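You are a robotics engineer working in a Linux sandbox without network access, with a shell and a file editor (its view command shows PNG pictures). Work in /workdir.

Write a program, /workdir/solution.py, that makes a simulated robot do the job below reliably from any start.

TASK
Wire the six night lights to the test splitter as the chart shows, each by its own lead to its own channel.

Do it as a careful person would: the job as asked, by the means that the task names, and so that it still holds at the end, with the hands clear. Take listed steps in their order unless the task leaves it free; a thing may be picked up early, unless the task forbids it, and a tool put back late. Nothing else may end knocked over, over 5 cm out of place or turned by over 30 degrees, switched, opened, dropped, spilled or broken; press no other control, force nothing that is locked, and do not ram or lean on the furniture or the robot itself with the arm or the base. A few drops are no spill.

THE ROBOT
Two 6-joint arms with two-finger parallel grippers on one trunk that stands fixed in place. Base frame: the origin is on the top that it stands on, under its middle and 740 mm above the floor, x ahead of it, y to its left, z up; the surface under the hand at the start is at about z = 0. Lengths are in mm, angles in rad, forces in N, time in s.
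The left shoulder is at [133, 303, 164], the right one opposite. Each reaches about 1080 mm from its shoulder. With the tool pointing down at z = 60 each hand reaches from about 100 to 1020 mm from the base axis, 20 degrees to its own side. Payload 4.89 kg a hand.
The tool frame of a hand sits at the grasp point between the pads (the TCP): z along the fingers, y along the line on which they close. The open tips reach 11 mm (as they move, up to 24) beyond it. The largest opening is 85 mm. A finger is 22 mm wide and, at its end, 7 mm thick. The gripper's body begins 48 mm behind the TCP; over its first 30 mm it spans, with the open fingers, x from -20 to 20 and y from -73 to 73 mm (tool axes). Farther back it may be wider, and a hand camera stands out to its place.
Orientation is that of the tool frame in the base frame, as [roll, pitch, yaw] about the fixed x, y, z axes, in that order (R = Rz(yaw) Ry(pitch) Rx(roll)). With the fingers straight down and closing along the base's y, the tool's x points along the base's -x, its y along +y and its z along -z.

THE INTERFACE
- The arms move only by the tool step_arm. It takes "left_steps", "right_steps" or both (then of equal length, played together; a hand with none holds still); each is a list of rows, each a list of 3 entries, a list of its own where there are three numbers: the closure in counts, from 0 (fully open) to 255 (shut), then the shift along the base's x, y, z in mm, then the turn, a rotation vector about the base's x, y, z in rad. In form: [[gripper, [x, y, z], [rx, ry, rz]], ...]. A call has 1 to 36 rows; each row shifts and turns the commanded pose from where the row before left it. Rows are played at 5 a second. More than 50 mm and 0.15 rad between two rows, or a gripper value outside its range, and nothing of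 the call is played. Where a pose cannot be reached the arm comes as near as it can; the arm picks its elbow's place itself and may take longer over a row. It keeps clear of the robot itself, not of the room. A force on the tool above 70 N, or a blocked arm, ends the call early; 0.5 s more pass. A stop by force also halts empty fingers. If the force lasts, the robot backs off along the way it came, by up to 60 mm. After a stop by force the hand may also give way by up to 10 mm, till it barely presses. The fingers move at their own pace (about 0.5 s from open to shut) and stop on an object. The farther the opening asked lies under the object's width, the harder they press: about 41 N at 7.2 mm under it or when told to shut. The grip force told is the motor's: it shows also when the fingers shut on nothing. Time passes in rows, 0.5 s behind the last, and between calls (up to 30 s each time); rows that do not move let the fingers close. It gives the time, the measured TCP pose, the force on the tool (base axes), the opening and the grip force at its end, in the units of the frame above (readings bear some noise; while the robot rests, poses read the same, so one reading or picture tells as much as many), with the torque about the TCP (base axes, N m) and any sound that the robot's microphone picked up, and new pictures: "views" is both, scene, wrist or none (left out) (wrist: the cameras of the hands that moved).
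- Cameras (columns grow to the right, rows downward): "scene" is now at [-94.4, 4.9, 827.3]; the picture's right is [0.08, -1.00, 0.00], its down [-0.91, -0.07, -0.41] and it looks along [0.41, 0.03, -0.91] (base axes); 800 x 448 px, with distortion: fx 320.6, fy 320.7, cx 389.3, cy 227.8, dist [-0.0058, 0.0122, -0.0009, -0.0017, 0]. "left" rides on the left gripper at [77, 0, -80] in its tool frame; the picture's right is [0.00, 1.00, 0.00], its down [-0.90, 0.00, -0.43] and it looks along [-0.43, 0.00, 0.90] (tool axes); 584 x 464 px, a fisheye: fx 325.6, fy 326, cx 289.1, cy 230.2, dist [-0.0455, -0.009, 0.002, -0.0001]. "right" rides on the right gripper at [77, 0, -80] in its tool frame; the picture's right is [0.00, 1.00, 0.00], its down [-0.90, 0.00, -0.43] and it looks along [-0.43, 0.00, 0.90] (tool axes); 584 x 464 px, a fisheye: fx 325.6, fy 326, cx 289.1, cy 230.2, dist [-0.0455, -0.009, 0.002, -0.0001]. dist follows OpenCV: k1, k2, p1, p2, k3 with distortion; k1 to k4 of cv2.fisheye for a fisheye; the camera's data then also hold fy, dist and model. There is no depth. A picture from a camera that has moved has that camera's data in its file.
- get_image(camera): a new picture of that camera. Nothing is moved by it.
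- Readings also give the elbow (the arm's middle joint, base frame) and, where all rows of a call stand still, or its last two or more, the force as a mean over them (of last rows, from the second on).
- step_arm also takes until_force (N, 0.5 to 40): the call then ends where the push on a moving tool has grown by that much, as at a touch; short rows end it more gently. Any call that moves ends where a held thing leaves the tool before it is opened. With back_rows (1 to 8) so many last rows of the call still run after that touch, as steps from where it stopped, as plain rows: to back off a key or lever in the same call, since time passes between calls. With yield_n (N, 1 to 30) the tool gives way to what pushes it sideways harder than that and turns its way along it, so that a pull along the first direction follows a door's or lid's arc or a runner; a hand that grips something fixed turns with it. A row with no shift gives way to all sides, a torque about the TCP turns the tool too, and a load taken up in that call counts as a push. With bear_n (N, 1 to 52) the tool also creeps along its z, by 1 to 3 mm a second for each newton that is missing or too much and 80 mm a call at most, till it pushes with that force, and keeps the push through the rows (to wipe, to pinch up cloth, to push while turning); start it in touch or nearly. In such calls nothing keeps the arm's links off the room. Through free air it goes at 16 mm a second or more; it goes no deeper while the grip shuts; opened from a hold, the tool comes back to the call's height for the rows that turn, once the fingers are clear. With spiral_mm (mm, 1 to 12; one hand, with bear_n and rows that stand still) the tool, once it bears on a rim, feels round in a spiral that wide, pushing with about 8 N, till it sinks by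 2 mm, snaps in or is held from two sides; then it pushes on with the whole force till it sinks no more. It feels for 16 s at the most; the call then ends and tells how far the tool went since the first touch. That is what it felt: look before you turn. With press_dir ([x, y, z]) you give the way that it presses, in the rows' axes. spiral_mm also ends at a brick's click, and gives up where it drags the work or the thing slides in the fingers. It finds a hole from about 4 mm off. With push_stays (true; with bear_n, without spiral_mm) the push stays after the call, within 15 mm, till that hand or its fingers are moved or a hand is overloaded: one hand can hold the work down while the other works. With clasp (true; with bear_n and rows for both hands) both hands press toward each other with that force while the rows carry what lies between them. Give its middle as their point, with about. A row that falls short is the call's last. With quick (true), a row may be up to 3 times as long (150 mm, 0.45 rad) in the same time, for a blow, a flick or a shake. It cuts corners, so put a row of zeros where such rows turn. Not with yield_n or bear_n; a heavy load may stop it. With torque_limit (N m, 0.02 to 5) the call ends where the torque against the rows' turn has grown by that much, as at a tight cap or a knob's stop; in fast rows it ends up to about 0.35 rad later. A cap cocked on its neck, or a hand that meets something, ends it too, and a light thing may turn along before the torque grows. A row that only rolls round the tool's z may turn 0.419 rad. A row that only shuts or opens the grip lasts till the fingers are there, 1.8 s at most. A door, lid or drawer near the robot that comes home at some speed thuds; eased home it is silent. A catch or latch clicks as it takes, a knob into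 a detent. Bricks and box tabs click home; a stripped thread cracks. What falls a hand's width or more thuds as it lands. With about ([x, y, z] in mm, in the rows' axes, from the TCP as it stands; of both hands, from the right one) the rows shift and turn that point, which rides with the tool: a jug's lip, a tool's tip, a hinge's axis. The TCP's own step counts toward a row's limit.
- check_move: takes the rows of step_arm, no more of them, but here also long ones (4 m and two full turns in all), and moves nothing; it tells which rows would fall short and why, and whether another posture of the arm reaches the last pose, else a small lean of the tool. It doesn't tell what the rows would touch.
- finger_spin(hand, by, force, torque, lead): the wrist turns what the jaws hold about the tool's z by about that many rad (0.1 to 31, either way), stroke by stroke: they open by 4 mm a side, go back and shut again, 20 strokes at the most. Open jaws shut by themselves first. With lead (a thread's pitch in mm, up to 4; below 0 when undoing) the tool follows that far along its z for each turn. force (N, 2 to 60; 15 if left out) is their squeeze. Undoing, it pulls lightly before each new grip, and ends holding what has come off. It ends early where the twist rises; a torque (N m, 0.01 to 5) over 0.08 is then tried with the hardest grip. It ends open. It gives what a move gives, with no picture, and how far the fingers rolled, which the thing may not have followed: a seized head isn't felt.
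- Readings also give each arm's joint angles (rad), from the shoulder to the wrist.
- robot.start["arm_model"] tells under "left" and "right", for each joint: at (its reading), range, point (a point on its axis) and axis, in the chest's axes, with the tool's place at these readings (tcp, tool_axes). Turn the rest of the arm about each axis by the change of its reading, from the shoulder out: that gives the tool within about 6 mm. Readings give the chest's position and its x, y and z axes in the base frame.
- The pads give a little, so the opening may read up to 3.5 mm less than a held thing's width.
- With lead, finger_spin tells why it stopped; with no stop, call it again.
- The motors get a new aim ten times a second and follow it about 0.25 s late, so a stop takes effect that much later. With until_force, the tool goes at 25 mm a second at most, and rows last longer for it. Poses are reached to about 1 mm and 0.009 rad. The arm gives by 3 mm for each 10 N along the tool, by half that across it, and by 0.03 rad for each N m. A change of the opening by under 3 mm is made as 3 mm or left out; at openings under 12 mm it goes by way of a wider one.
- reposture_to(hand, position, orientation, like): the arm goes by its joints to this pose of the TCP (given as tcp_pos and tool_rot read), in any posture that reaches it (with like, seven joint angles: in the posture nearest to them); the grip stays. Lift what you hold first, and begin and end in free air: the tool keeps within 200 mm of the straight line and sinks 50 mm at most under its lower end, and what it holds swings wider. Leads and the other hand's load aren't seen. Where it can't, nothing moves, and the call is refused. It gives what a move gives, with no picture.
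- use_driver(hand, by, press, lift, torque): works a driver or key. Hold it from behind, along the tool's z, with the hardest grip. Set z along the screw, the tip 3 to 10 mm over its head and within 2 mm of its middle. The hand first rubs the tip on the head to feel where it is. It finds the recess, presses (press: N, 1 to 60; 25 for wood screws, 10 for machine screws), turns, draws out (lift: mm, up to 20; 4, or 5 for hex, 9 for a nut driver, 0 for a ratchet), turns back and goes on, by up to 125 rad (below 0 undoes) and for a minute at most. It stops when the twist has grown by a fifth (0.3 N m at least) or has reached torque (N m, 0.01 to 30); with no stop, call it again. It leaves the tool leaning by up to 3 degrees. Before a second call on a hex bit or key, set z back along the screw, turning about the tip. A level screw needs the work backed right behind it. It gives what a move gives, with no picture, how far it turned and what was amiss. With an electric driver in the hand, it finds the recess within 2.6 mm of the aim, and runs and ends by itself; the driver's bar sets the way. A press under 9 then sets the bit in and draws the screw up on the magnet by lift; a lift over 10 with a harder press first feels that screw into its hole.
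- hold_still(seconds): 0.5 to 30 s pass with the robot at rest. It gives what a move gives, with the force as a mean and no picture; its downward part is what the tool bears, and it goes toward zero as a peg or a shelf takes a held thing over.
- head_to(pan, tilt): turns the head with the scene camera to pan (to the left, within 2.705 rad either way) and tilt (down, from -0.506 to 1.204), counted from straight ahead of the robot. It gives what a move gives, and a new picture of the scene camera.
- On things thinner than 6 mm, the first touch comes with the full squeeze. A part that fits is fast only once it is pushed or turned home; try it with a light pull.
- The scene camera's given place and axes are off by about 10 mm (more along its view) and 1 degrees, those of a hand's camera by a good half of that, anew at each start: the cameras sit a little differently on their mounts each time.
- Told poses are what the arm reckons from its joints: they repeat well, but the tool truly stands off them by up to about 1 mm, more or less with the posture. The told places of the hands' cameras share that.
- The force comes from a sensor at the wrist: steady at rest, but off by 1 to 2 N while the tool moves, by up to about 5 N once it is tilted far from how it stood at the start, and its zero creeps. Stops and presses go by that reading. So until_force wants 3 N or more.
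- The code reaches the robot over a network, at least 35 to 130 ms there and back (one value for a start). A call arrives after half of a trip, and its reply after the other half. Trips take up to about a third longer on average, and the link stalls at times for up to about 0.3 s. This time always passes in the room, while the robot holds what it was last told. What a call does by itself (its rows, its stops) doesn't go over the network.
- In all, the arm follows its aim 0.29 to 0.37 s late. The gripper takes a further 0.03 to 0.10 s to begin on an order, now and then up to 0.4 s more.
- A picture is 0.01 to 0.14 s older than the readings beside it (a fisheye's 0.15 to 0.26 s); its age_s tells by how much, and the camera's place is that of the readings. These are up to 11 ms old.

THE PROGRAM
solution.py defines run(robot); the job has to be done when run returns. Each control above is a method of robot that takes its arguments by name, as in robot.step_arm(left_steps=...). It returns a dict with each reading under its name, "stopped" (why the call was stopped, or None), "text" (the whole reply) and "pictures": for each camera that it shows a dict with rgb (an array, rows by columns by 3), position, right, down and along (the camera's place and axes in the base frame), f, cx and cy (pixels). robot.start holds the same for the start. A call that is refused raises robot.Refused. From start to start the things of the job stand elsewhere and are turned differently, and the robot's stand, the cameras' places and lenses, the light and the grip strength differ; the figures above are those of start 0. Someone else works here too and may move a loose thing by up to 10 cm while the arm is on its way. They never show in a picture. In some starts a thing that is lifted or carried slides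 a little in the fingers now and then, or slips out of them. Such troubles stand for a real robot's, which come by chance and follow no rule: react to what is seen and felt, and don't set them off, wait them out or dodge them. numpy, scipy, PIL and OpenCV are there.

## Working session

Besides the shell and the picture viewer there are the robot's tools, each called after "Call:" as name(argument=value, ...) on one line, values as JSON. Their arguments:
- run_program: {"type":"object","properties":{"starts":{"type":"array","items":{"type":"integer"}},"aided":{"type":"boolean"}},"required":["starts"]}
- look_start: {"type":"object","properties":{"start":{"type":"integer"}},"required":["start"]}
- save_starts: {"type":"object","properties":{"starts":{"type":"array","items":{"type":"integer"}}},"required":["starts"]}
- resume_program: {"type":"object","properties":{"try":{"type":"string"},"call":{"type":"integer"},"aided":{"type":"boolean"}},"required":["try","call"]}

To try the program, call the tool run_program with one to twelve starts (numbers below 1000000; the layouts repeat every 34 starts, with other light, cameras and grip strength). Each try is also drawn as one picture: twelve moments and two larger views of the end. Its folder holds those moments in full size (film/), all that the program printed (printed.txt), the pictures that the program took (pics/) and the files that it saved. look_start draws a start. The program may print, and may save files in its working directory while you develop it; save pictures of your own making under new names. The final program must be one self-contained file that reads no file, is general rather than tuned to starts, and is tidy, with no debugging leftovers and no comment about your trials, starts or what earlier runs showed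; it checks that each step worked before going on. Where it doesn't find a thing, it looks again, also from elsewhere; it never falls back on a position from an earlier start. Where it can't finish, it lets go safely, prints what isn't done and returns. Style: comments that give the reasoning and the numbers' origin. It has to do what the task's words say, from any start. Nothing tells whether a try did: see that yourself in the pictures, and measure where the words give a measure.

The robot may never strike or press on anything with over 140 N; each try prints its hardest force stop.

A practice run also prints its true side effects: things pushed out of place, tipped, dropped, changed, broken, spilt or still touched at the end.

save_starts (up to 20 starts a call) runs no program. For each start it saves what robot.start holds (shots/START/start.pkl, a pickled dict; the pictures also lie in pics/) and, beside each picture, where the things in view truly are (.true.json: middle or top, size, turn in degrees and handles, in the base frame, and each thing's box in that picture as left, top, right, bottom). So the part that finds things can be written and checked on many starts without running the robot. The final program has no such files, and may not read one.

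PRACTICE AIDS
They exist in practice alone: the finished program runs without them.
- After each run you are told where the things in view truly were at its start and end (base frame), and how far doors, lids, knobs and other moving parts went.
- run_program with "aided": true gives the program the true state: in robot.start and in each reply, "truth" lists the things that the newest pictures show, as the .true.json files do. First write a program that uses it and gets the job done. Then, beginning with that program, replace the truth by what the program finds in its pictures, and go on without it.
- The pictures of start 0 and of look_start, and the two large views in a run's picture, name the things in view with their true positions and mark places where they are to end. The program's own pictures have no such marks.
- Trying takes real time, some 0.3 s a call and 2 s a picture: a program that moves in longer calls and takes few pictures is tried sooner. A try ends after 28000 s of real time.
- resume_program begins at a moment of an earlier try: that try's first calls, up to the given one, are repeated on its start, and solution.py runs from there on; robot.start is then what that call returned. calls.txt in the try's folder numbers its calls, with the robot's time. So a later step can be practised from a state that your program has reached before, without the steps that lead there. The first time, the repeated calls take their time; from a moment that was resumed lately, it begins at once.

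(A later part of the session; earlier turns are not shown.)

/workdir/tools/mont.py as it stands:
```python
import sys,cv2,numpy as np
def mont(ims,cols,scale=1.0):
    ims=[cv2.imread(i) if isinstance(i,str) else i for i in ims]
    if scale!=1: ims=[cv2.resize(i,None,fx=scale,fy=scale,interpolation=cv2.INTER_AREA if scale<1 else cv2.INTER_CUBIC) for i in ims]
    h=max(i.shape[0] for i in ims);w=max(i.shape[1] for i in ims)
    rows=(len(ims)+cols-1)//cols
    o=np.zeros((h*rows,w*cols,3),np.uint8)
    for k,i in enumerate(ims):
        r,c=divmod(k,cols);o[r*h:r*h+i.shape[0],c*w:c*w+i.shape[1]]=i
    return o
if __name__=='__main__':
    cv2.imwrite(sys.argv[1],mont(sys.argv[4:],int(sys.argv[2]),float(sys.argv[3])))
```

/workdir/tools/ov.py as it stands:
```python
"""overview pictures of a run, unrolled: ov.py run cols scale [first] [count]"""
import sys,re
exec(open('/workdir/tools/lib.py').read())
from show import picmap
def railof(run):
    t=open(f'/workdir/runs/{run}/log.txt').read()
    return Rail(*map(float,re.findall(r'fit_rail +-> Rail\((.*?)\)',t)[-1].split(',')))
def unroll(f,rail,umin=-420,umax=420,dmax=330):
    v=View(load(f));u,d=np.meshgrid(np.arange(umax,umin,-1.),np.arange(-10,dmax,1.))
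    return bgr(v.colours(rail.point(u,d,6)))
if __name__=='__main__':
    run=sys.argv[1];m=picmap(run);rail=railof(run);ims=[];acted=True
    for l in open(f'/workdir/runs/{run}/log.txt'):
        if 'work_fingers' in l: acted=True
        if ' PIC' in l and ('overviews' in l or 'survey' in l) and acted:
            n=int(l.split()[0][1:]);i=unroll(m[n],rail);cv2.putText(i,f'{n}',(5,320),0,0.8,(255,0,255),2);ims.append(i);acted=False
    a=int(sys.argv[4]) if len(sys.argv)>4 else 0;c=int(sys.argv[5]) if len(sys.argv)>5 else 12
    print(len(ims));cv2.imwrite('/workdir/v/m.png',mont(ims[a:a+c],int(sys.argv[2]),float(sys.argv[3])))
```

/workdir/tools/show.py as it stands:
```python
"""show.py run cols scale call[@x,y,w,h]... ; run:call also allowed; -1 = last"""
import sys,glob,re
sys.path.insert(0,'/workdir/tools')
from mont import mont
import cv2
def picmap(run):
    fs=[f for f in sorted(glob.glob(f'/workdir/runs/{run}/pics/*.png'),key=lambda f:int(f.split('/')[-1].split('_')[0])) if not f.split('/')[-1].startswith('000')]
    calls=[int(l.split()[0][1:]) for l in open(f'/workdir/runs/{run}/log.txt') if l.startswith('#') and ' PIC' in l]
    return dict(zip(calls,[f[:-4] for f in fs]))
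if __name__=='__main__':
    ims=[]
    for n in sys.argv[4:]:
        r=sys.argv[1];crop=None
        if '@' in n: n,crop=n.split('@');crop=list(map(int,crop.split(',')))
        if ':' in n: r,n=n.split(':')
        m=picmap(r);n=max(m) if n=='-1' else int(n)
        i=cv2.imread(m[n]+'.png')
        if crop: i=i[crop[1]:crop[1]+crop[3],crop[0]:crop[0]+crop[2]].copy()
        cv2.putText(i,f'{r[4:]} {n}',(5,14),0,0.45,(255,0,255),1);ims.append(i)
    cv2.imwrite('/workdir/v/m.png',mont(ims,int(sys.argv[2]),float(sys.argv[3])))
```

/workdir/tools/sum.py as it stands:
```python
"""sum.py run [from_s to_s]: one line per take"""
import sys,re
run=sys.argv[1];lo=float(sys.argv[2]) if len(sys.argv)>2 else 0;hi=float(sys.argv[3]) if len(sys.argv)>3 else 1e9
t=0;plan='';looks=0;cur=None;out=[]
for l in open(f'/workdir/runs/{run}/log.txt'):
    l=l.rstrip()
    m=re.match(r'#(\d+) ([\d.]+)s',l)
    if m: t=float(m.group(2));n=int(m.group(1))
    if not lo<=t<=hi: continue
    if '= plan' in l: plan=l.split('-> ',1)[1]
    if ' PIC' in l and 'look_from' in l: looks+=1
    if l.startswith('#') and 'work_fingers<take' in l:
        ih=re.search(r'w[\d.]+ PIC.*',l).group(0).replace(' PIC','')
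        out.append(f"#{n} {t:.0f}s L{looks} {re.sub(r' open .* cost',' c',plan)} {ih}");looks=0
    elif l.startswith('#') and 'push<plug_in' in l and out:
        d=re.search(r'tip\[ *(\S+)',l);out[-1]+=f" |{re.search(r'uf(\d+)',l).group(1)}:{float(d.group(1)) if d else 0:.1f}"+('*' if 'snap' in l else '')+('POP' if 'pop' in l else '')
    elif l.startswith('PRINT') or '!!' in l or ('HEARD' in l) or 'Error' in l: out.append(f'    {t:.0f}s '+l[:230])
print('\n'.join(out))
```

```bash
cd /workdir && for s in 7 13 26 30 11; do echo; echo == $s; python3 tools/sum.py 013_start$s | sed 's/inhand\[[^]]*\] //' | cut -c1-190; done
```

```text
== 7
#17 50s L3 <left green flat ->3 at [355.9 577.9  25.5] yaw 103 tilt 0 c 0.0 land [309. -25.]> w16.8 |12:2.1 |19:4.5 |27:7.4*
#50 102s L5 <left black round ->6 at [381.2 443.3  25.5] yaw 126 tilt 0 c 6.0 land [325. 304.]> w12.0 tilt90 |12:5.2 |19:9.1*
#74 159s L3 <right black flat ->1 at [298.7 337.2  25.5] yaw -106 tilt 0 c 0.6> w16.8 tilt90 |12:3.4 |19:4.6 |27:8.8*
#94 194s L2 <right blue flat ->0 at [332.7 174.6  26.9] yaw 104 tilt 12 c 2.7 land [309.  68.]> w17.1 tilt90 |12:3.5 |19:7.5*
#116 246s L2 <left blue round ->8 at [295.7  90.2  25.5] yaw -82 tilt 0 c 0.0> w11.5 tilt90 |12:3.9 |19:5.1 |27:9.5*
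#136 277s L2 <left green round ->11 at [309.3 162.4  25.5] yaw -28 tilt 0 c 0.0> w12.0 |12:9.5*
#158 308s L3 <left yellow flat ->4 at [188.  178.8  25.5] yaw 94 tilt 0 c 0.0 land [292.  12.]> w17.1 tilt90 |12:-0.4 |19:8.4*
#178 344s L2 <left yellow round ->9 at [305.3   3.2  25.5] yaw -73 tilt 0 c 0.0> w12.0 tilt90 |12:5.8 |19:6.9 |27:11.0*
    376s PRINT Trying again: no hold on the white lead is in reach.
#252 415s L3 <right white round ->10 at [216.3 379.3  26.9] yaw 86 tilt 12 c 7.4 land [187. 243.]> w11.5 tilt90 |12:5.4 |19:8.5 |27:11.1*
#273 456s L2 <right white flat ->5 at [167.6 208.5  25.5] yaw 94 tilt 0 c 0.9> w16.8 tilt90 |12:3.2 |19:8.2*
#293 496s L2 <left red flat ->2 at [234.5 648.6  25.5] yaw 90 tilt 0 c 0.0 land [293. 617.]> w17.1 tilt90 |12:-9.8 |19:-9.6 |12:-9.7 |19:-9.5 |12:-0.1 |19:3.7 |27:7.0*
#322 544s L2 <left red round ->7 at [292.7 606.2  25.5] yaw 75 tilt 0 c 0.0> w11.5 tilt90 |12:4.8 |19:9.5*
    560s PRINT Not done: []

== 13
#20 50s L5 <right black round ->None at [346.6 440.5  26.9] yaw 83 tilt 12 c 17.0 land [ -9. 184.]> w11.9 tilt90
#47 110s L5 <left blue flat ->0 at [332.3 241.6  25.5] yaw 96 tilt 0 c 0.0 land [242. 689.]> w17.3 tilt90 |12:2.9 |19:4.1 |27:8.3*
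#68 150s L2 <left blue round ->8 at [210.6 689.2  25.5] yaw 80 tilt 0 c 0.0> w11.9 tilt90 |12:3.3 |19:5.0 |27:9.1*
#88 181s L2 <left green flat ->3 at [278.5 624.4  25.5] yaw 83 tilt 0 c 0.0 land [113.  51.]> w16.9 |12:2.4 |19:4.0 |27:8.6*
#109 222s L2 <left green round ->11 at [140.2  88.2  25.5] yaw -110 tilt 0 c 0.0> w11.5 |12:4.4 |19:8.7*
#128 253s L2 <left yellow flat ->4 at [227.3 221.   25.5] yaw 74 tilt 0 c 0.4 land [103. 107.]> w17.3 tilt90 |12:0.7 |19:9.5*
#148 290s L2 <left yellow round ->9 at [95.5 97.5 25.5] yaw -115 tilt 0 c 0.0> w11.9 tilt90 |12:5.9 |19:9.8*
    320s PRINT Trying again: no hold on the white lead is in reach.
    344s PRINT Trying again: no hold on the white lead is in reach.
    368s PRINT Trying again: no hold on the white lead is in reach.
    392s PRINT Trying again: no hold on the white lead is in reach.
#307 416s L6 <left black flat ->1 at [ 46.7 173.3  26.9] yaw 97 tilt 12 c 1.0 land [247. 735.]> w17.3 tilt90
    433s #312 432.8s feel<plug_in l [350.7 427.   58.4] F[-1.1  0.7  0. ] w17.3 uf8 !!REACH rm can: row 6 (row 6: the arm would meet the robot's body; short by 5.0 mm and 0.0 rad) tip[-12.22
#327 454s L2 <left black flat ->1 at [376.4 426.7  52.5] yaw -0 tilt 0 c 9.0 land [247. 735.]> w17.3 tilt94
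    456s #328 456.2s move l [357.3 426.5  54.9] F[-0.1 -0.2  0.1] w16.9 HEARD pop |12:2.7 |19:4.1 |27:8.0*
#349 493s L2 <left black round ->6 at [234.7 660.9  25.5] yaw 86 tilt 0 c 0.0> w11.5 tilt99 |12:1.0 |19:1.1 |12:1.1 |19:1.1 |12:1.3 |19:1.3 |12:2.6 |19:5.2 |27:6.0

== 26
#16 39s L3 <right green flat ->3 at [323.3 345.2  25.5] yaw 83 tilt 0 c 0.0 land [ 104. -225.]> w16.8 |12:2.8 |19:6.1 |27:8.2*
#37 83s L2 <right yellow cord ->None at [ 201.  -172.3   24.1] yaw 83 tilt -12 c 31.1 land [  -8. -262.]> w2.4
#54 115s L2 <right yellow flat ->4 at [293.5 -68.   25.5] yaw -1 tilt 0 c 0.0 land [ 105. -194.]> w17.1 tilt90 |12:4.4 |19:9.0*
#74 154s L2 <right yellow round ->9 at [ 101.3 -166.3   26.9] yaw -108 tilt 12 c 1.0> w11.9 tilt90 |12:6.0 |19:7.1 |27:11.7*
#94 189s L2 <right green round ->11 at [ 187.8 -131.5   25.5] yaw -77 tilt 0 c 0.0> w11.9 |12:5.0 |19:5.9 |27:10.6*
#132 236s L4 <right black round ->None at [348.7 212.   27.1] yaw 102 tilt -24 c 18.1> w11.9 tilt90
#152 265s L3 <right blue flat ->0 at [ 256.2 -175.5   25.5] yaw 38 tilt 0 c 0.0 land [  2. 271.]> w16.8 tilt90 |12:3.8 |19:8.3*
#198 312s L4 <right blue flat ->0 at [377.8 157.3  52.5] yaw -0 tilt 0 c 9.0 land [  2. 271.]> w17.1 tilt89
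    314s #199 314.1s move r [358.7 157.8  52.7] F[ 0.7 -0.5  0.1] w17.1 HEARD pop |12:4.3 |19:8.8*
#219 354s L2 <right blue round ->8 at [ 88.1 224.9  25.5] yaw 130 tilt 0 c 0.0> w11.9 tilt90 |12:4.3 |19:7.4 |27:9.3*
#239 389s L2 <right black flat ->1 at [216.6 301.9  25.5] yaw 102 tilt 0 c 0.0 land [ -9. 267.]> w16.8 tilt90 |12:0.6 |19:8.1*
#263 437s L4 <right black round ->6 at [ -2.4 211.4  25.5] yaw 132 tilt 0 c 0.0> w11.5 tilt90 |12:4.9 |19:8.3*
#282 469s L2 <right white flat ->5 at [153.3 103.2  25.5] yaw 63 tilt 0 c 0.0 land [ 242. -229.]> w16.8 tilt90 |12:2.5 |19:7.0 |27:10.5*
#303 508s L2 <right white round ->10 at [ 226.9 -219.7   25.5] yaw -70 tilt 0 c 0.8> w11.9 tilt90 |12:5.2 |19:9.9*
#322 538s L2 <right red flat ->2 at [117.3 287.3  25.5] yaw 129 tilt 0 c 0.0 land [137. 254.]> w17.1 tilt90 |12:1.5 |19:9.6*
#342 577s L2 <right red round ->7 at [128.5 294.   25.5] yaw 99 tilt 0 c 0.0> w11.5 tilt90 |12:10.3*
    592s PRINT Not done: []

== 30
#18 52s L3 <left black flat ->1 at [324.5 119.5  25.5] yaw 93 tilt 0 c 0.0 land [151. 280.]> w16.8 tilt90 |12:2.9 |19:5.4 |27:8.9*
#43 94s L2 <left green flat ->3 at [334.3 373.2  25.5] yaw 51 tilt 0 c 0.0 land [ 155. -113.]> w16.8 |12:3.7 |19:7.4 |27:9.7*
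#62 134s L2 <left black flat ->1 at [427.5 176.2  52.5] yaw -0 tilt 0 c 9.0 land [151. 280.]> w17.2 tilt89
    136s #63 135.6s move l [407.7 177.1  52. ] F[ 1.  -1.1 -1.4] w17.2 HEARD pop |12:4.1 |19:6.3 |27:10.2*
#84 178s L3 <left black flat ->1 at [427.5 176.2  52.5] yaw -0 tilt 0 c 9.0 land [151. 280.]> w17.2 tilt89
    180s #85 179.8s move l [407.4 176.   53.3] F[ 0.9 -0.2 -0.1] w17.2 HEARD pop |12:4.7 |19:6.9 |27:10.9*
#106 222s L3 <left black flat ->1 at [427.5 176.2  52.5] yaw -0 tilt 0 c 9.0 land [151. 280.]> w17.2 tilt89
    224s #107 224.1s move l [407.6 176.2  52.2] F[ 1.7 -0.1 -0.2] w17.2 HEARD pop |12:4.4 |19:6.0 |27:10.0*
#130 272s L4 <left black flat ->1 at [427.5 176.2  52.5] yaw -0 tilt 0 c 9.0 land [151. 280.]> w17.2 tilt88
    274s #131 274.1s move l [406.6 176.2  52.1] F[0.3 0.3 0.1] w17.2 HEARD pop |12:4.0 |19:6.7 |27:9.3*
#152 316s L3 <left black flat ->1 at [427.5 176.2  52.5] yaw -0 tilt 0 c 9.0 land [151. 280.]> w17.2 tilt88
    318s #153 318.2s move l [407.6 176.   52.6] F[ 1.3 -0.2 -0.2] w17.2 HEARD pop |12:2.7 |19:7.6 |27:11.2*
#174 360s L2 <left black round ->6 at [148.6 232.1  27.1] yaw 132 tilt 24 c 2.1> w12.0 tilt90
    364s #176 364.4s move<plug_in l [348.4 382.7  84.5] F[ 0.9 -0.9 -0.9] w12.0 !!REACH rm can: row 12 (row 12: the arm would meet the robot's body; short by 13.0 mm and 0.105 rad)
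    365s #177 365.4s move<plug_in l [348.5 383.9  84.1] F[ 1.  -1.2 -0.2] w12.0 !!REACH rm can: row 1 (row 1: the arm would meet the robot's body; short by 15.0 mm and 0.122 rad)
    365s PRINT Trying again: the left arm fell short of its aim.
#188 380s L2 <left black flat ->1 at [427.5 176.2  52.5] yaw -0 tilt 0 c 9.0 land [151. 280.]> w17.2 tilt88
    382s #189 382.3s move l [407.1 176.6  52.8] F[ 1.4 -0.2 -0.5] w17.2 HEARD pop |12:4.9 |19:6.7 |27:10.4*
#212 430s L4 <left black flat ->1 at [427.5 176.2  52.5] yaw -0 tilt 0 c 9.0 land [151. 280.]> w17.2 tilt87
    432s #213 431.6s move l [407.6 176.4  51.8] F[ 1.7  0.1 -0.3] w17.2 HEARD pop |12:2.4 |19:6.5 |27:10.7*
#234 472s L2 <left black round ->6 at [149.8 225.4  26.9] yaw 134 tilt 12 c 3.5> w11.6 tilt90 |12:8.1 |19:12.4*
#253 506s L2 <left blue flat ->0 at [341.1 -55.8  25.5] yaw 93 tilt 0 c 0.0 land [ 96. 269.]> w17.2 tilt90 |12:0.5 |19:9.6*
#273 544s L2 <left blue round ->8 at [157.5 215.2  26.9] yaw 143 tilt 12 c 1.0> w11.6 tilt90 |12:7.5 |19:12.0*
#292 576s L2 <left green round ->11 at [ 184.6 -121.    25.5] yaw -110 tilt 0 c 0.0> w11.6 |12:7.4 |19:10.9*
#311 608s L2 <left yellow flat ->4 at [224.  -75.1  25.5] yaw 97 tilt 0 c 0.0 land [ 291. -188.]> w16.8 tilt90
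    620s PRINT CAP

== 11
#16 39s L3 <right white flat ->5 at [332.6 374.2  25.5] yaw 121 tilt 0 c 0.0 land [103.  40.]> w16.7 tilt90 |12:5.7 |19:7.9 |27:11.9*
#37 80s L2 <right yellow flat ->4 at [253.  101.1  25.5] yaw 67 tilt 0 c 0.4 land [224.  -7.]> w16.7 tilt90 |12:3.9 |19:4.3 |27:8.6*
#58 120s L2 <right yellow round ->9 at [229.1 -34.   25.5] yaw -96 tilt 0 c 0.0> w12.2 tilt90 |12:11.3*
#76 149s L2 <right blue flat ->0 at [342.3  49.   25.5] yaw 85 tilt 0 c 0.0 land [221.  80.]> w17.1 tilt90 |12:-0.4 |19:5.0 |27:8.3*
#97 192s L2 <right white round ->10 at [100.   59.9  25.5] yaw -135 tilt 0 c 0.2> w12.2 tilt90 |12:11.1*
#116 234s L2 <left black flat ->1 at [320.5 299.5  25.5] yaw 73 tilt 0 c 0.0 land [299. 634.]> w16.7 tilt90 |12:1.5 |19:9.6*
#136 271s L2 <left blue round ->8 at [242.6  97.2  25.5] yaw -138 tilt 0 c 0.0> w11.8 tilt90 |12:6.8 |19:11.2*
#155 302s L2 <left green flat ->3 at [344.7 504.5  25.5] yaw 90 tilt 0 c 0.0 land [307. -75.]> w16.7 |12:5.4 |19:9.7*
#175 339s L2 <left green round ->11 at [320.5  91.6  25.5] yaw -77 tilt 0 c 0.0> w12.2 |12:6.6 |19:9.4 |27:11.1*
#195 370s L2 <left red round ->None at [290.  543.4  26.9] yaw 69 tilt -12 c 17.0 land [136. 257.]> w12.2 tilt90
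#210 397s L2 <left black flat ->1 at [427.9 325.8  52.5] yaw -0 tilt 0 c 9.0 land [299. 634.]> w17.1 tilt91
    398s #211 398.5s move l [408.2 325.7  55.7] F[ 0.5 -0.2 -0.8] w17.1 HEARD pop |12:5.4 |19:9.7*
#231 434s L2 <left black round ->6 at [267.3 621.6  25.5] yaw 80 tilt 0 c 0.0> w12.2 tilt90 |12:8.0 |19:9.9*
#250 461s L2 <left red flat ->2 at [118.3 246.8  27.1] yaw 89 tilt 24 c 2.1 land [310. 635.]> w17.1 tilt90 |12:4.4 |19:8.7*
#270 498s L2 <left red round ->7 at [310.  447.4  26.9] yaw 103 tilt 12 c 1.0> w12.2 tilt90 |12:5.5 |19:6.5 |27:11.2*
    516s PRINT Not done: []
```

```bash
cd /workdir && sed -n '/^#81 /,/^#182 /p' runs/013_start2/log.txt | grep -E 'PIC|= (plan|next|find_plugs).*(green|blue|-> [a-z])|check' | cut -c1-220 | head -50
```

```text
#81 160.4s work_fingers<take l [327.5 182.3  25.4] F[-0.4 -0.3  0.7] w16.8 PIC inhand[-3.1  0.1 19.4] tilt90
#85 175.1s feel<plug_in l [406.  409.9  52. ] F[ 0.5 -0.3  0.4] w17.2 uf8 tip[-12.37   0.5   -0.3 ] rot[-0.2 -0.1 -0.5] PIC inhand[-4.  -0.8 20. ] tilt90
#93 188.5s move<look_from<scan<survey l [343.4 552.1 280.3] F[ 0.3 -0.6  0.4] w85.1 PIC
   = find_plugs  -> [<blue round [270. 695.] 76 s0.84 err[-1.6,-0.5,179] z6>]
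   = find_plugs  -> [<green round [203. 101.] -78 s0.82>]
   = next_lead  -> green
   = plan  -> <left green flat ->3 at [427.  316.2  52.5] yaw -0 tilt 0 open 24.0 shift -2.5 cost 9.0 land [307. -23.]>
#97 193.3s move<look_from<close_in l [426.3 316.5 110.6] F[-0.4  0.   0.5] w85.1 PIC
#100 197.9s work_fingers<take l [426.7 315.3  52.3] F[ 1.4 -4.  -0.1] w17.2 PIC
#105 213.4s feel<plug_in l [405.9 316.   52.7] F[0.2 0.2 0. ] w16.8 uf8 tip[-11.84  -0.3    0.35] rot[-0.   0.  -0.4] PIC
#113 226.6s move<look_from<scan<survey l [342.6 132.3 280.1] F[-0.7 -0.1  0. ] w85.1 PIC
   = find_plugs  -> [<blue round [269. 692.] 77 s0.70 err[1.4,-0.7,-180] z6>]
   = find_plugs  -> [<green round [288. 105.] -51 s0.81>]
   = next_lead  -> green
   = plan  -> <left green flat ->3 at [427.  316.2  52.5] yaw -0 tilt 0 open 24.0 shift -2.5 cost 9.0 land [307. -23.]>
#117 231.8s move<look_from<close_in l [427.  316.1 110.3] F[-0.2 -0.8  0. ] w85.1 PIC
#120 236.5s work_fingers<take l [427.4 315.3  51.9] F[-0.4 -2.7  0.8] w17.2 PIC
#125 251.9s feel<plug_in l [407.1 316.   51.9] F[-0.3 -0.5  0.3] w16.8 uf8 tip[-11.48  -0.14  -0.22] rot[ 0.2  0.4 -0.2] PIC
#133 265.5s move<look_from<scan<survey l [342.8 132.3 279.2] F[-0.5  0.1  0.7] w85.1 PIC
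   = find_plugs  -> [<blue round [269. 692.] 77 s0.70 err[1.4,-0.6,180] z6>]
   = find_plugs  -> [<green round [273. 135.] -48 s0.84>]
   = next_lead  -> green
   = plan  -> <left green flat ->3 at [427.  316.2  52.5] yaw -0 tilt 0 open 24.0 shift -2.5 cost 9.0 land [307. -23.]>
#137 270.5s move<look_from<close_in l [426.6 315.3 110.8] F[ 0.2 -0.7  0.6] w85.1 PIC
#140 275.2s work_fingers<take l [426.6 315.2  52.3] F[-1.  -4.   0.4] w17.2 PIC
#145 290.6s feel<plug_in l [405.6 315.8  52. ] F[ 0.4 -0.2  0.3] w16.8 uf8 tip[-12.01  -0.12  -0.3 ] rot[ 0.3 -0.1  0.2] PIC
#153 304.2s move<look_from<scan<survey l [342.3 131.9 280.1] F[-0.3  0.   0.6] w85.1 PIC
   = find_plugs  -> [<blue round [269. 692.] 77 s0.70 err[1.4,-0.7,-180] z6>]
   = find_plugs  -> [<green round [283.  80.] -56 s0.83>]
   = next_lead  -> green
   = plan  -> <left green flat ->3 at [427.  316.2  52.5] yaw -0 tilt 0 open 24.0 shift -2.5 cost 9.0 land [307. -23.]>
#157 309.2s move<look_from<close_in l [426.9 316.1 110.1] F[-0.3  0.1  0. ] w85.1 PIC
#160 313.9s work_fingers<take l [426.8 315.1  52. ] F[-0.6 -3.   0.3] w17.2 PIC
#165 329.3s feel<plug_in l [405.3 316.5  51.7] F[0.4 0.2 0.2] w16.8 uf8 tip[-12.44   0.39  -0.19] rot[-0.   0.1  0. ] PIC
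#173 342.8s move<look_from<scan<survey l [342.3 132.  280. ] F[-0.5 -0.2  0.6] w85.1 PIC
   = find_plugs  -> [<blue round [269. 692.] 77 s0.70 err[1.4,-0.6,180] z6>]
   = find_plugs  -> [<green round [297.  79.] -54 s0.84>]
   = next_lead  -> green
   = plan  -> <left green round ->11 at [295.1  81.1  25.5] yaw -54 tilt 0 open 20.0 shift -2.5 cost 0.0>
#177 348.0s move<look_from<scan<close_in l [295.9  80.6 110.1] F[0.  0.1 0.2] w85.1 PIC
   = find_plugs  -> [<green round [297.  79.] -54 s0.86>]
   = plan  -> <left green round ->11 at [295.6  81.1  25.5] yaw -54 tilt 0 open 20.0 shift -2.5 cost 0.0>
#182 353.6s work_fingers<take l [295.8  80.8  25.1] F[-0.2  0.2  0.8] w12.0 PIC
```

```bash
cd /workdir && python3 tools/ov.py 013_start2 2 0.9 3 6
```

```text
15
```

View /workdir/v/m.png

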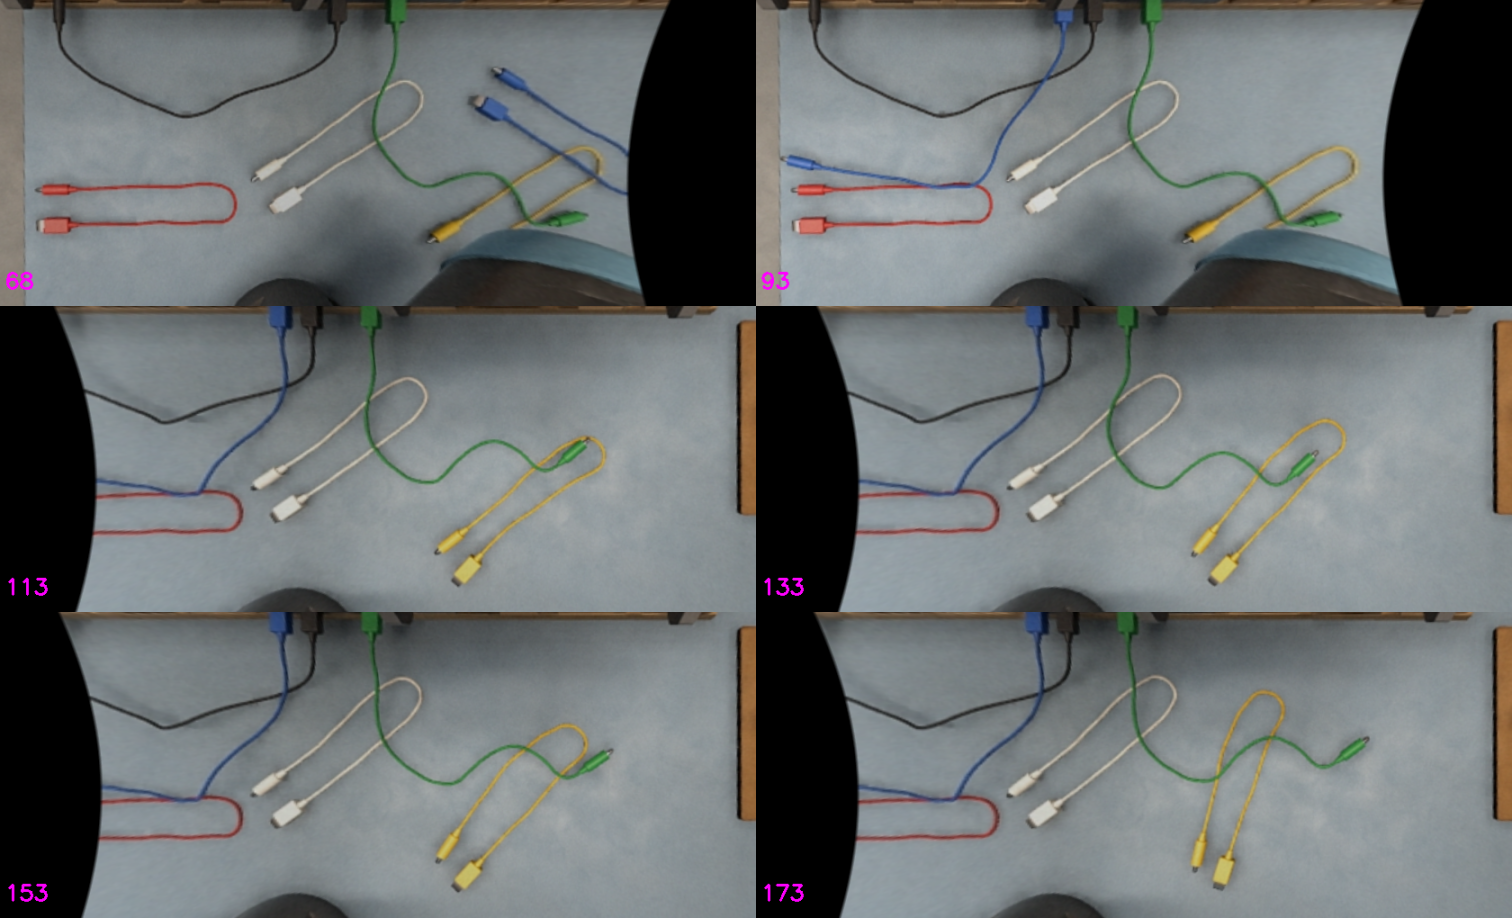

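```bash
cd /workdir && sed -n '/^#148 /,/^#200 /p' runs/013_start13/log.txt | grep -vE 'push|plug_in' | cut -c1-200 | head -36; echo ...; sed -n '/^#305 /,$p' runs/013_start13/log.txt | grep -v '^ *File\|^    [a-z~]' | cut -c1-250 | head -90
```

```text
#148 290.0s work_fingers<take l [95.3 97.3 25.9] F[0.  0.3 3.4] w11.9 PIC inhand[-1.3  0.4 19.9] tilt90
#149 291.1s move l [94.8 97.4 89.9] F[-0.3  0.1 -0.8] w11.9
   = find_socket 9 [1.78 0.36] 0.83
#158 308.3s move<look_from<scan<survey l [292.4 180.1 280.3] F[ 0.1 -1.  -0.4] w85.3 PIC
   = find_plugs  -> [<black flat [ 48. 181.] 97 s0.79 err[0.4,-2.1,1] z6> <black round [277.  79.] 17 s0.81 err[1.5,0.1,1] z8>]
   = find_plugs  -> [<red flat [ 96. 703.] 54 s0.65 err[-3.1,-1.6,-2] z6> <red round [128. 683.] 54 s0.75 err[-1.6,-0.5,-2] z6>]
   = find_plugs  -> [<white flat [175. 354.] 82 s0.70 err[3.7,1.6,4] z6> <white round [ -1. 355.] 98 s0.61 err[-32.0,216.6,19] z6>]
   = next_lead  -> white
#159 319.4s move<park<give_way_to<plan l [-218.1  755.1  379. ] F[-0.5  0.3  0.2] w85.3
#160 320.5s move<park<give_way_to<plan l [-284.5  708.8  379.3] F[-0.4  0.2  0.1] w85.3
#161 check can_reach<plan<close_in (row 6: the arm would meet the other arm;
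#162 check can_reach<plan<close_in (row 6: the arm would meet the other arm;
#163 check can_reach<plan<close_in (row 6: the arm would meet the other arm;
#164 check can_reach<plan<close_in (row 6: the arm would meet the other arm;
#165 check can_reach<plan<close_in (row 6: the arm would meet the other arm;
#166 check can_reach<plan<close_in (row 7: the arm would meet the robot's body;
#167 check can_reach<plan<close_in (row 6: the arm would meet the other arm;
#168 check can_reach<plan<close_in (row 6: the arm would meet the other arm;
#169 check can_reach<plan<close_in (row 7: the arm would meet the robot's body;
#170 check can_reach<plan<close_in (row 7: the arm would meet the robot's body;
#171 check can_reach<plan<close_in (row 6: the arm would meet the other arm;
#172 check can_reach<plan<close_in (row 7: the arm would meet the robot's body;
#173 check can_reach<plan<close_in (row 7: the arm would meet the robot's body;
#174 check can_reach<plan<close_in (row 7: the arm would meet the robot's body;
#175 check can_reach<plan<close_in (row 7: the arm would meet the robot's body;
#176 check can_reach<plan<close_in (row 7: the arm would meet the robot's body;
#177 check can_reach<plan<close_in (row 7: the arm would meet the robot's body;
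#178 check can_reach<plan<close_in (row 7: the arm would meet the robot's body;
#179 check can_reach<plan<close_in (row 7: the arm would meet the robot's body;
#180 check can_reach<plan<close_in (row 7: the arm would meet the robot's body;
#181 check can_reach<plan<close_in (row 7: the arm would meet the robot's body;
#182 check can_reach<plan<close_in (row 7: the arm would meet the robot's body;
#183 check can_reach<plan<close_in (row 7: the arm would meet the robot's body;
#184 check can_reach<plan<close_in (row 7: the arm would meet the robot's body;
#185 check can_reach<plan<close_in (row 6: the arm would meet the other arm;
#186 check can_reach<plan<close_in (row 6: the arm would meet the other arm;
...
#305 412.5s move<take l [ 46.7 173.4  53.2] F[-1.1  0.   1.2] w24.8
#306 414.4s feel<take l [ 46.6 173.3  26.4] F[-1.1  0.   1.1] w24.8 uf6
#307 415.7s work_fingers<take l [ 46.6 173.3  26.5] F[-1.2  0.   1.6] w17.3 PIC inhand[-3.4 -0.2 21.6] tilt90
#308 423.6s move l [248.7 640.6 480.4] F[-0.3 -0.3 -0.2] w17.3
#309 424.9s move l [289.2 735.3 479.6] F[-0.5 -0.3 -0.1] w17.3
#310 429.6s move l [348.5 436.7  80.8] F[-0.6  0.4  0.2] w17.3
#311 430.9s move<plug_in l [351.2 426.9  81.2] F[-0.7  0.7  0.1] w17.3 tip[-11.66   0.08  27.85] rot[-0.2 -0.1 -0.2]
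#312 432.8s feel<plug_in l [350.7 427.   58.4] F[-1.1  0.7  0. ] w17.3 uf8 !!REACH rm can: row 6 (row 6: the arm would meet the robot's body; short by 5.0 mm and 0.0 rad) tip[-12.22   0.57   4.96] rot[0.2 0.1 0.2] PIC inhand[-3.7  0.9 22.7] tilt95
   = find_socket 1 None 0.36
#313 434.1s feel<plug_in l [357.9 426.6  53.2] F[-1.2  0.5  0.1] w16.9 uf6 tip[-4.96 -0.22 -0.15] rot[-0.2 -0.1 -0.2]
#314 436.7s feel<push<plug_in l [367.2 426.4  52.6] F[ 2.1 -1.  -1.6] w16.9 uf12 STOP tip[ 4.2  -0.46 -0.96] rot[-0.1  0.3 -0.4]
#315 438.7s feel<push<plug_in l [368.4 426.3  52.8] F[-1.5  0.4 -0.3] w16.9 uf19 STOP tip[ 5.19 -0.39 -1.05] rot[ 0.1  0.9 -0.2]
#316 440.8s feel<push<plug_in l [372.1 426.1  52.9] F[ 2.4  0.5 -1. ] w16.9 uf27 STOP HEARD snap tip[ 8.92 -0.61 -0.92] rot[-0.1  0.8 -0.1]
#317 442.1s work_fingers<let_go<plug_in l [371.  426.4  52.6] F[ 0.5 -1.8  0.2] w22.3 tip[ 8.   -0.37 -0.96] rot[-0.1  0.3 -0.2]
#318 443.2s move<rise<let_go<plug_in l [370.2 426.5 110. ] F[-0.4  0.7 -0.4] w22.7
#320 445.6s move<look_from<scan<survey l [293.3 599.9 280.3] F[-0.1 -1.7  0.1] w85.3 PIC
   = find_plugs  -> [<black round [159. 538.] 135 s0.82 err[0.8,1.1,-179] z6>]
   = find_plugs  -> [<red flat [ 97. 707.] 58 s0.82 err[0.3,-0.4,2] z6> <red round [130. 685.] 57 s0.80 err[0.8,-0.9,1] z6>]
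   = find_plugs  -> [<white flat [178. 353.] 78 s0.87 err[3.2,-1.6,0] z6> <white round [219. 341.] -101 s0.68 err[-3.6,-1.4,180] z6>]
   = next_lead  -> black
   = plan  -> <left black flat ->1 at [376.4 426.7  52.5] yaw -0 tilt 0 open 24.0 shift -2.5 cost 9.0 land [247. 735.]>
#324 449.9s move<look_from<close_in l [376.2 427.  109.8] F[-0.3  0.3  0.4] w85.3 PIC
#325 451.1s move<take l [375.9 426.7  78.6] F[-0.1 -0.1  0.5] w24.5
#326 453.2s feel<take l [377.  426.6  55. ] F[-0.5  0.   1. ] w24.5 uf6 STOP
#327 454.4s work_fingers<take l [376.9 426.3  55.1] F[-0.8 -2.   1.1] w17.3 PIC inhand[-3.1  0.6 23.1] tilt94
#328 456.2s move l [357.3 426.5  54.9] F[-0.1 -0.2  0.1] w16.9 HEARD pop
#329 461.7s move l [288.2 735.7 480.1] F[-0.2 -0.4 -0.5] w16.9
#330 466.4s move l [349.2 435.9  80.6] F[-0.9  0.1  0.5] w16.9
#331 467.3s move<plug_in l [355.8 427.5  83.3] F[-0.6  0.3 -0.1] w16.9 tip[-11.95   0.88  28.37] rot[-0.1 -0.3  0.1]
#332 469.6s feel<plug_in l [355.5 427.3  54.7] F[-0.2  0.1  0.4] w16.9 uf8 tip[-12.27   0.48  -0.25] rot[-0.1 -0.2 -0.4] PIC inhand[-3.4  0.8 23.7] tilt94
   = find_socket 1 [ 1.49 -0.06] 0.87
#333 470.9s feel<plug_in l [364.4 426.2  55.9] F[-0.9  0.3 -0.1] w16.9 uf6 tip[-5.14 -0.29  0.63] rot[0.1 0.5 0.1]
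#334 473.3s feel<push<plug_in l [372.4 426.1  55.4] F[ 1.4 -0.2 -0.4] w16.9 uf12 STOP tip[ 2.7  -0.34 -0.04] rot[0.2 0.9 0.1]
#335 475.3s feel<push<plug_in l [374.  426.3  56. ] F[-0.9  0.1  0.4] w16.9 uf19 STOP tip[ 4.1  -0.21  0.34] rot[-0.1  1.4  0.2]
#336 477.9s feel<push<plug_in l [378.  426.3  55.9] F[-2.1 -0.4  0.3] w16.9 uf27 STOP HEARD snap tip[ 7.96 -0.26  0.1 ] rot[-0.1  1.8  0.1]
#337 479.2s work_fingers<let_go<plug_in l [377.8 426.2  55.8] F[-0.6 -0.2  0.3] w22.7 tip[ 7.94 -0.2   0.19] rot[0.3 1.3 0.1]
#338 480.3s move<rise<let_go<plug_in l [377.9 426.3 109.3] F[-0.1  0.1 -0.3] w22.7 tip[ 8.18 -0.26 53.83] rot[-0.1  1.   0.1]
#340 482.7s move<look_from<scan<survey l [293.4 599.9 280.6] F[ 0.3 -1.3  0.1] w85.3 PIC
   = find_plugs  -> [<black round [235. 663.] 85 s0.84 err[-0.2,0.0,-174] z8>]
   = find_plugs  -> [<red flat [ 96. 707.] 58 s0.81 err[0.1,-0.4,2] z6> <red round [130. 685.] 57 s0.80 err[0.5,-0.9,1] z6>]
   = find_plugs  -> [<white flat [178. 353.] 79 s0.86 err[2.9,-1.4,1] z6> <white round [219. 346.] 80 s0.76 err[1.1,-1.0,1] z6>]
   = next_lead  -> black
   = plan  -> <left black round ->6 at [234.8 660.7  25.5] yaw 85 tilt 0 open 20.0 shift -2.5 cost 0.0>
#344 487.9s move<look_from<scan<close_in l [235.  660.6 109.9] F[-0.1 -0.2  0.8] w85.3 PIC
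   = find_plugs  -> [<black round [235. 663.] 86 s0.84 err[-0.4,-0.1,-173] z8>]
   = plan  -> <left black round ->6 at [234.7 660.9  25.5] yaw 86 tilt 0 open 20.0 shift -2.5 cost 0.0>
#347 490.0s move<take l [234.8 661.   51.3] F[-0.2  0.   0.5] w20.5
#348 491.9s feel<take l [235.  660.8  25.8] F[-0.5  0.1  0.4] w20.5 uf6
#349 493.2s work_fingers<take l [235.  660.8  25.8] F[-0.2  0.   0.5] w11.5 PIC inhand[-2.2  0.1 17.8] tilt99
#350 494.3s move l [235.  660.7  90.4] F[-0.2  0.2 -0.8] w11.5
#351 497.2s move<plug_in l [356.  718.3  80.3] F[-0.7 -0.1  0.3] w11.9 tip[-11.97   0.17  27.47] rot[ 0.   0.1 -0. ]
#352 499.5s feel<plug_in l [355.5 718.1  52.4] F[-0.1 -0.2  0.3] w11.9 uf8 tip[-12.47   0.02  -0.43] rot[0.  0.1 0.1] PIC inhand[-1.5  0.9 17.4] tilt99
   = find_socket 6 [ 1.12 -0.2 ] 0.78
#353 500.8s feel<plug_in l [364.8 718.2  53.3] F[-0.7 -0.1 -0.2] w11.9 uf6 tip[-4.21 -0.04  0.58] rot[-0.4 -0.1 -0.4]
#354 503.0s feel<push<plug_in l [370.1 718.4  53.4] F[-1.9 -0.4 -0.2] w11.9 uf12 STOP tip[0.99 0.45 0.55] rot[ 0.3  0.2 -0.3]
#355 504.8s feel<push<plug_in l [370.2 718.4  53.5] F[-2.3  0.1 -0.3] w11.5 uf19 STOP tip[1.05 0.47 0.6 ] rot[ 0.1  0.3 -0.1]
#356 505.9s move<plug_in l [361.5 718.5  53.2] F[-0.1 -0.3  0.2] w11.5 tip[-7.59  0.41  0.37] rot[-0.4  0.1 -0.1]
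#357 506.8s feel<plug_in l [363.6 718.2  53. ] F[-0.1  0.1  0.1] w11.5 uf6 tip[-5.41  0.31  0.27] rot[ 0.2 -0.1 -0.1]
#358 509.0s feel<push<plug_in l [370.3 718.   53.1] F[-1.4 -0.2 -0.4] w11.5 uf12 STOP tip[1.11 0.13 0.15] rot[ 0.3  0.4 -0.1]
#359 510.8s feel<push<plug_in l [370.3 717.9  53.2] F[-2.1 -0.1 -0.2] w11.5 uf19 STOP tip[1.05 0.05 0.17] rot[0.1 0.6 0.1]
#360 511.9s move<plug_in l [361.2 718.2  53. ] F[ 0.  -0.3 -0.2] w11.5 tip[-8.05  0.4  -0.03] rot[0.1 0.6 0.2]
#361 513.0s feel<plug_in l [364.8 717.6  55.1] F[-0.5 -0.3  0.1] w11.5 uf6 tip[-4.21 -0.49  2.37] rot[-0.1 -0.1 -0.3]
#362 515.2s feel<push<plug_in l [370.5 718.   54.8] F[-1.2 -0.2 -0.1] w11.5 uf12 STOP tip[ 1.27 -0.04  1.8 ] rot[-0.1  0.5 -0.2]
#363 517.1s feel<push<plug_in l [370.6 718.1  54.9] F[-1.6 -0.3 -0.1] w11.5 uf19 STOP tip[1.27 0.12 1.77] rot[ 0.1  0.8 -0.2]
#364 518.2s move<plug_in l [361.7 718.2  55.2] F[ 0.1 -0.2  0.2] w11.5 tip[-7.37  0.12  2.4 ] rot[-0.2  0.1 -0.2]
#365 519.3s feel<plug_in l [364.  717.8  50.9] F[ 0.  -0.1  0.1] w11.5 uf6 tip[-5.11 -0.28 -1.95] rot[-0.2  0.2 -0.2]
#366 521.8s feel<push<plug_in l [372.1 717.3  48.2] F[ 0.4  1.7 -3. ] w11.5 uf12 STOP tip[ 2.63 -0.57 -5.1 ] rot[ 0.2  1.2 -0. ]
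#367 524.0s feel<push<plug_in l [374.8 717.5  48.5] F[-2.   0.  -0.6] w11.5 uf19 STOP tip[ 5.16 -0.42 -5.  ] rot[-0.   1.7  0. ]
#368 526.2s feel<push<plug_in l [375.6 717.4  48.7] F[-2.4  0.2 -0.8] w11.5 uf27 STOP tip[ 5.96 -0.45 -4.8 ] rot[0.1 1.7 0.1]
Traceback (most recent call last):
Refused: 42 is not a number from 0.5 to 40
```

```bash
cd /workdir && sed -n '/^#293 /,/^#312 /p' runs/013_start7/log.txt | cut -c1-220; python3 tools/show.py 013_start13 3 0.9 307 312 327 349 -1 013_start7:297
```

```text
#293 495.5s work_fingers<take l [233.6 648.3  25.9] F[0.3 0.3 0.2] w17.1 PIC inhand[-3.7  0.6 19.9] tilt90
#294 501.5s move l [333.6 617.5 480.3] F[-0.5  0.5 -0.3] w17.1
#295 506.3s move l [398.8 350.9  79.8] F[-0.4  0.7  0. ] w17.1
#296 507.3s move<plug_in l [407.6 346.   81. ] F[-0.1  0.3  0.2] w17.1 tip[-11.21   0.49  27.97] rot[0.  0.2 0.1]
#297 509.7s feel<plug_in l [407.2 346.   53.2] F[0.1 0.3 0.6] w17.1 uf8 tip[-11.45   0.55   0.37] rot[ 0.2 -0.3  0.1] PIC inhand[-2.7 -0.1 20.2] tilt90
   = find_socket 2 [ 0.91 -0.94] 0.82
#298 511.1s feel<plug_in l [409.6 345.3  52.7] F[-0.8  0.3  0. ] w17.1 uf6 STOP tip[-10.1    0.59  -0.3 ] rot[-0.2  0.1 -0. ]
#299 512.7s feel<push<plug_in l [410.  345.6  52.6] F[-0.9  0.5  1. ] w17.1 uf12 STOP tip[-9.8   0.82 -0.53] rot[ 0.   0.4 -0.4]
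#300 514.6s feel<push<plug_in l [410.3 345.6  52.3] F[-1.4  0.3  0.7] w17.1 uf19 STOP tip[-9.64  0.59 -1.  ] rot[-0.2  0.8 -0.7]
#301 515.5s move<plug_in l [410.2 345.6  52.2] F[-8.4  0.9  2.4] w17.1 tip[-9.74  0.73 -1.1 ] rot[-0.1  0.8 -0.5]
#302 516.8s feel<plug_in l [410.3 345.5  52.5] F[-1.1  0.3  0.4] w16.8 uf6 STOP tip[-9.6   0.73 -0.75] rot[ 0.2  0.7 -0.5]
#303 518.3s feel<push<plug_in l [410.2 345.7  52.5] F[-1.   0.5  0.4] w16.8 uf12 STOP tip[-9.66  0.85 -0.7 ] rot[-0.1  0.6 -0.4]
#304 520.2s feel<push<plug_in l [410.6 345.8  52.6] F[-1.2  0.1  0.8] w16.8 uf19 STOP tip[-9.48  0.85 -0.88] rot[-0.   1.2 -0.7]
#305 521.2s move<plug_in l [410.4 345.9  52.3] F[-7.4  1.4  2. ] w16.8 tip[-9.58  0.99 -1.05] rot[-0.2  0.9 -0.5]
#306 522.4s feel<plug_in l [410.6 345.8  52. ] F[0.2 0.5 0.1] w16.8 uf6 STOP tip[-9.16  1.16 -1.08] rot[ 0.4  0.3 -0.4]
#307 524.6s feel<push<plug_in l [419.6 345.7  52.9] F[ 1.1  1.  -5. ] w16.8 uf12 STOP tip[-0.1  1.1 -0.1] rot[-0.   0.1  0.1]
#308 526.8s feel<push<plug_in l [423.6 345.7  53. ] F[0.6 0.6 0.5] w16.8 uf19 STOP tip[ 3.74  1.1  -0.2 ] rot[0.  0.6 0. ]
#309 529.1s feel<push<plug_in l [426.7 345.6  53.1] F[ 8.1 -0.4 -2.5] w16.8 uf27 STOP HEARD snap tip[6.98 1.05 0.07] rot[ 0.3  0.2 -0.1]
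#310 530.9s work_fingers<let_go<plug_in l [426.4 345.6  53.1] F[-1.6  0.3  0.8] w22.4 tip[6.68 1.05 0.07] rot[ 0.3  0.2 -0.1]
#311 532.1s move<rise<let_go<plug_in l [424.  345.4 109.8] F[ 0.   0.2 -0.2] w22.7 tip[ 4.38  0.7  56.9 ] rot[-0.1 -0.1 -0.1]
#313 534.6s move<look_from<scan<survey l [344.1 550.9 279.6] F[ 1.1  0.6 -0.1] w85.1 PIC
   = find_plugs  -> [<red round [293. 607.] 75 s0.75 err[1.1,1.0,-180] z6>]
   = next_lead  -> red
   = plan  -> <left red round ->7 at [292.  604.2  25.5] yaw 75 tilt 0 open 20.0 shift -2.5 cost 0.0>
#317 538.8s move<look_from<scan<close_in l [292.1 603.4 109.6] F[-0.4  0.4  0.4] w85.1 PIC
   = find_plugs  -> [<red round [293. 609.] 75 s0.86 err[-0.9,1.1,180] z6>]
   = plan  -> <left red round ->7 at [292.7 606.2  25.5] yaw 75 tilt 0 open 20.0 shift -2.5 cost 0.0>
#320 541.1s move<take l [292.5 606.   51.5] F[0.1 0.3 0.6] w19.6
#321 543.1s feel<take l [292.9 606.4  25.4] F[0.  0.4 0.4] w19.6 uf6
#322 544.5s work_fingers<take l [292.9 606.4  25.5] F[0.2 0.4 0.7] w11.5 PIC inhand[-1.5  0.2 19.5] tilt90
#323 545.7s move l [293.4 605.8  90.4] F[ 0.1  0.5 -0.3] w11.5
#324 548.5s move<plug_in l [407.4 575.1  80.7] F[-0.4  0.6  0.6] w11.5 tip[-12.13  -0.05  28.25] rot[ 0.2 -0.2 -0.4]
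#325 550.8s feel<plug_in l [407.2 575.   52.4] F[0.5 0.6 0.5] w11.5 uf8 tip[-12.5   -0.    -0.27] rot[-0.1  0.3  0.2] PIC inhand[-1.9  0.  19.4] tilt90
   = find_socket 7 [ 0.21 -0.86] 0.88
#326 552.3s feel<plug_in l [414.7 574.   52.3] F[-0.2  0.3  0.1] w11.5 uf6 tip[-5.08 -0.29 -0.2 ] rot[ 0.1 -0.1 -0.3]
#327 555.1s feel<push<plug_in l [424.8 575.3  52.9] F[-0.1  0.7  0.5] w11.5 uf12 STOP tip[4.81 1.12 0.13] rot[ 0.3  0.5 -0.2]
#328 557.7s feel<push<plug_in l [429.6 575.4  52.9] F[-1.7 -0.3 -0.5] w11.5 uf19 STOP HEARD snap tip[9.51 1.15 0.01] rot[-0.   0.8 -0.1]
#329 559.1s work_fingers<let_go<plug_in l [429.5 575.3  52.9] F[-0.3  0.   0.1] w17.6 tip[9.57 1.13 0.2 ] rot[ 0.2  0.3 -0.1]
#330 560.3s move<rise<let_go<plug_in l [429.4 575.2 109.8] F[0.2 0.1 0. ] w17.6 tip[ 9.45  0.85 57.08] rot[-0.3  0.4 -0.1]
PRINT Not done: []
```

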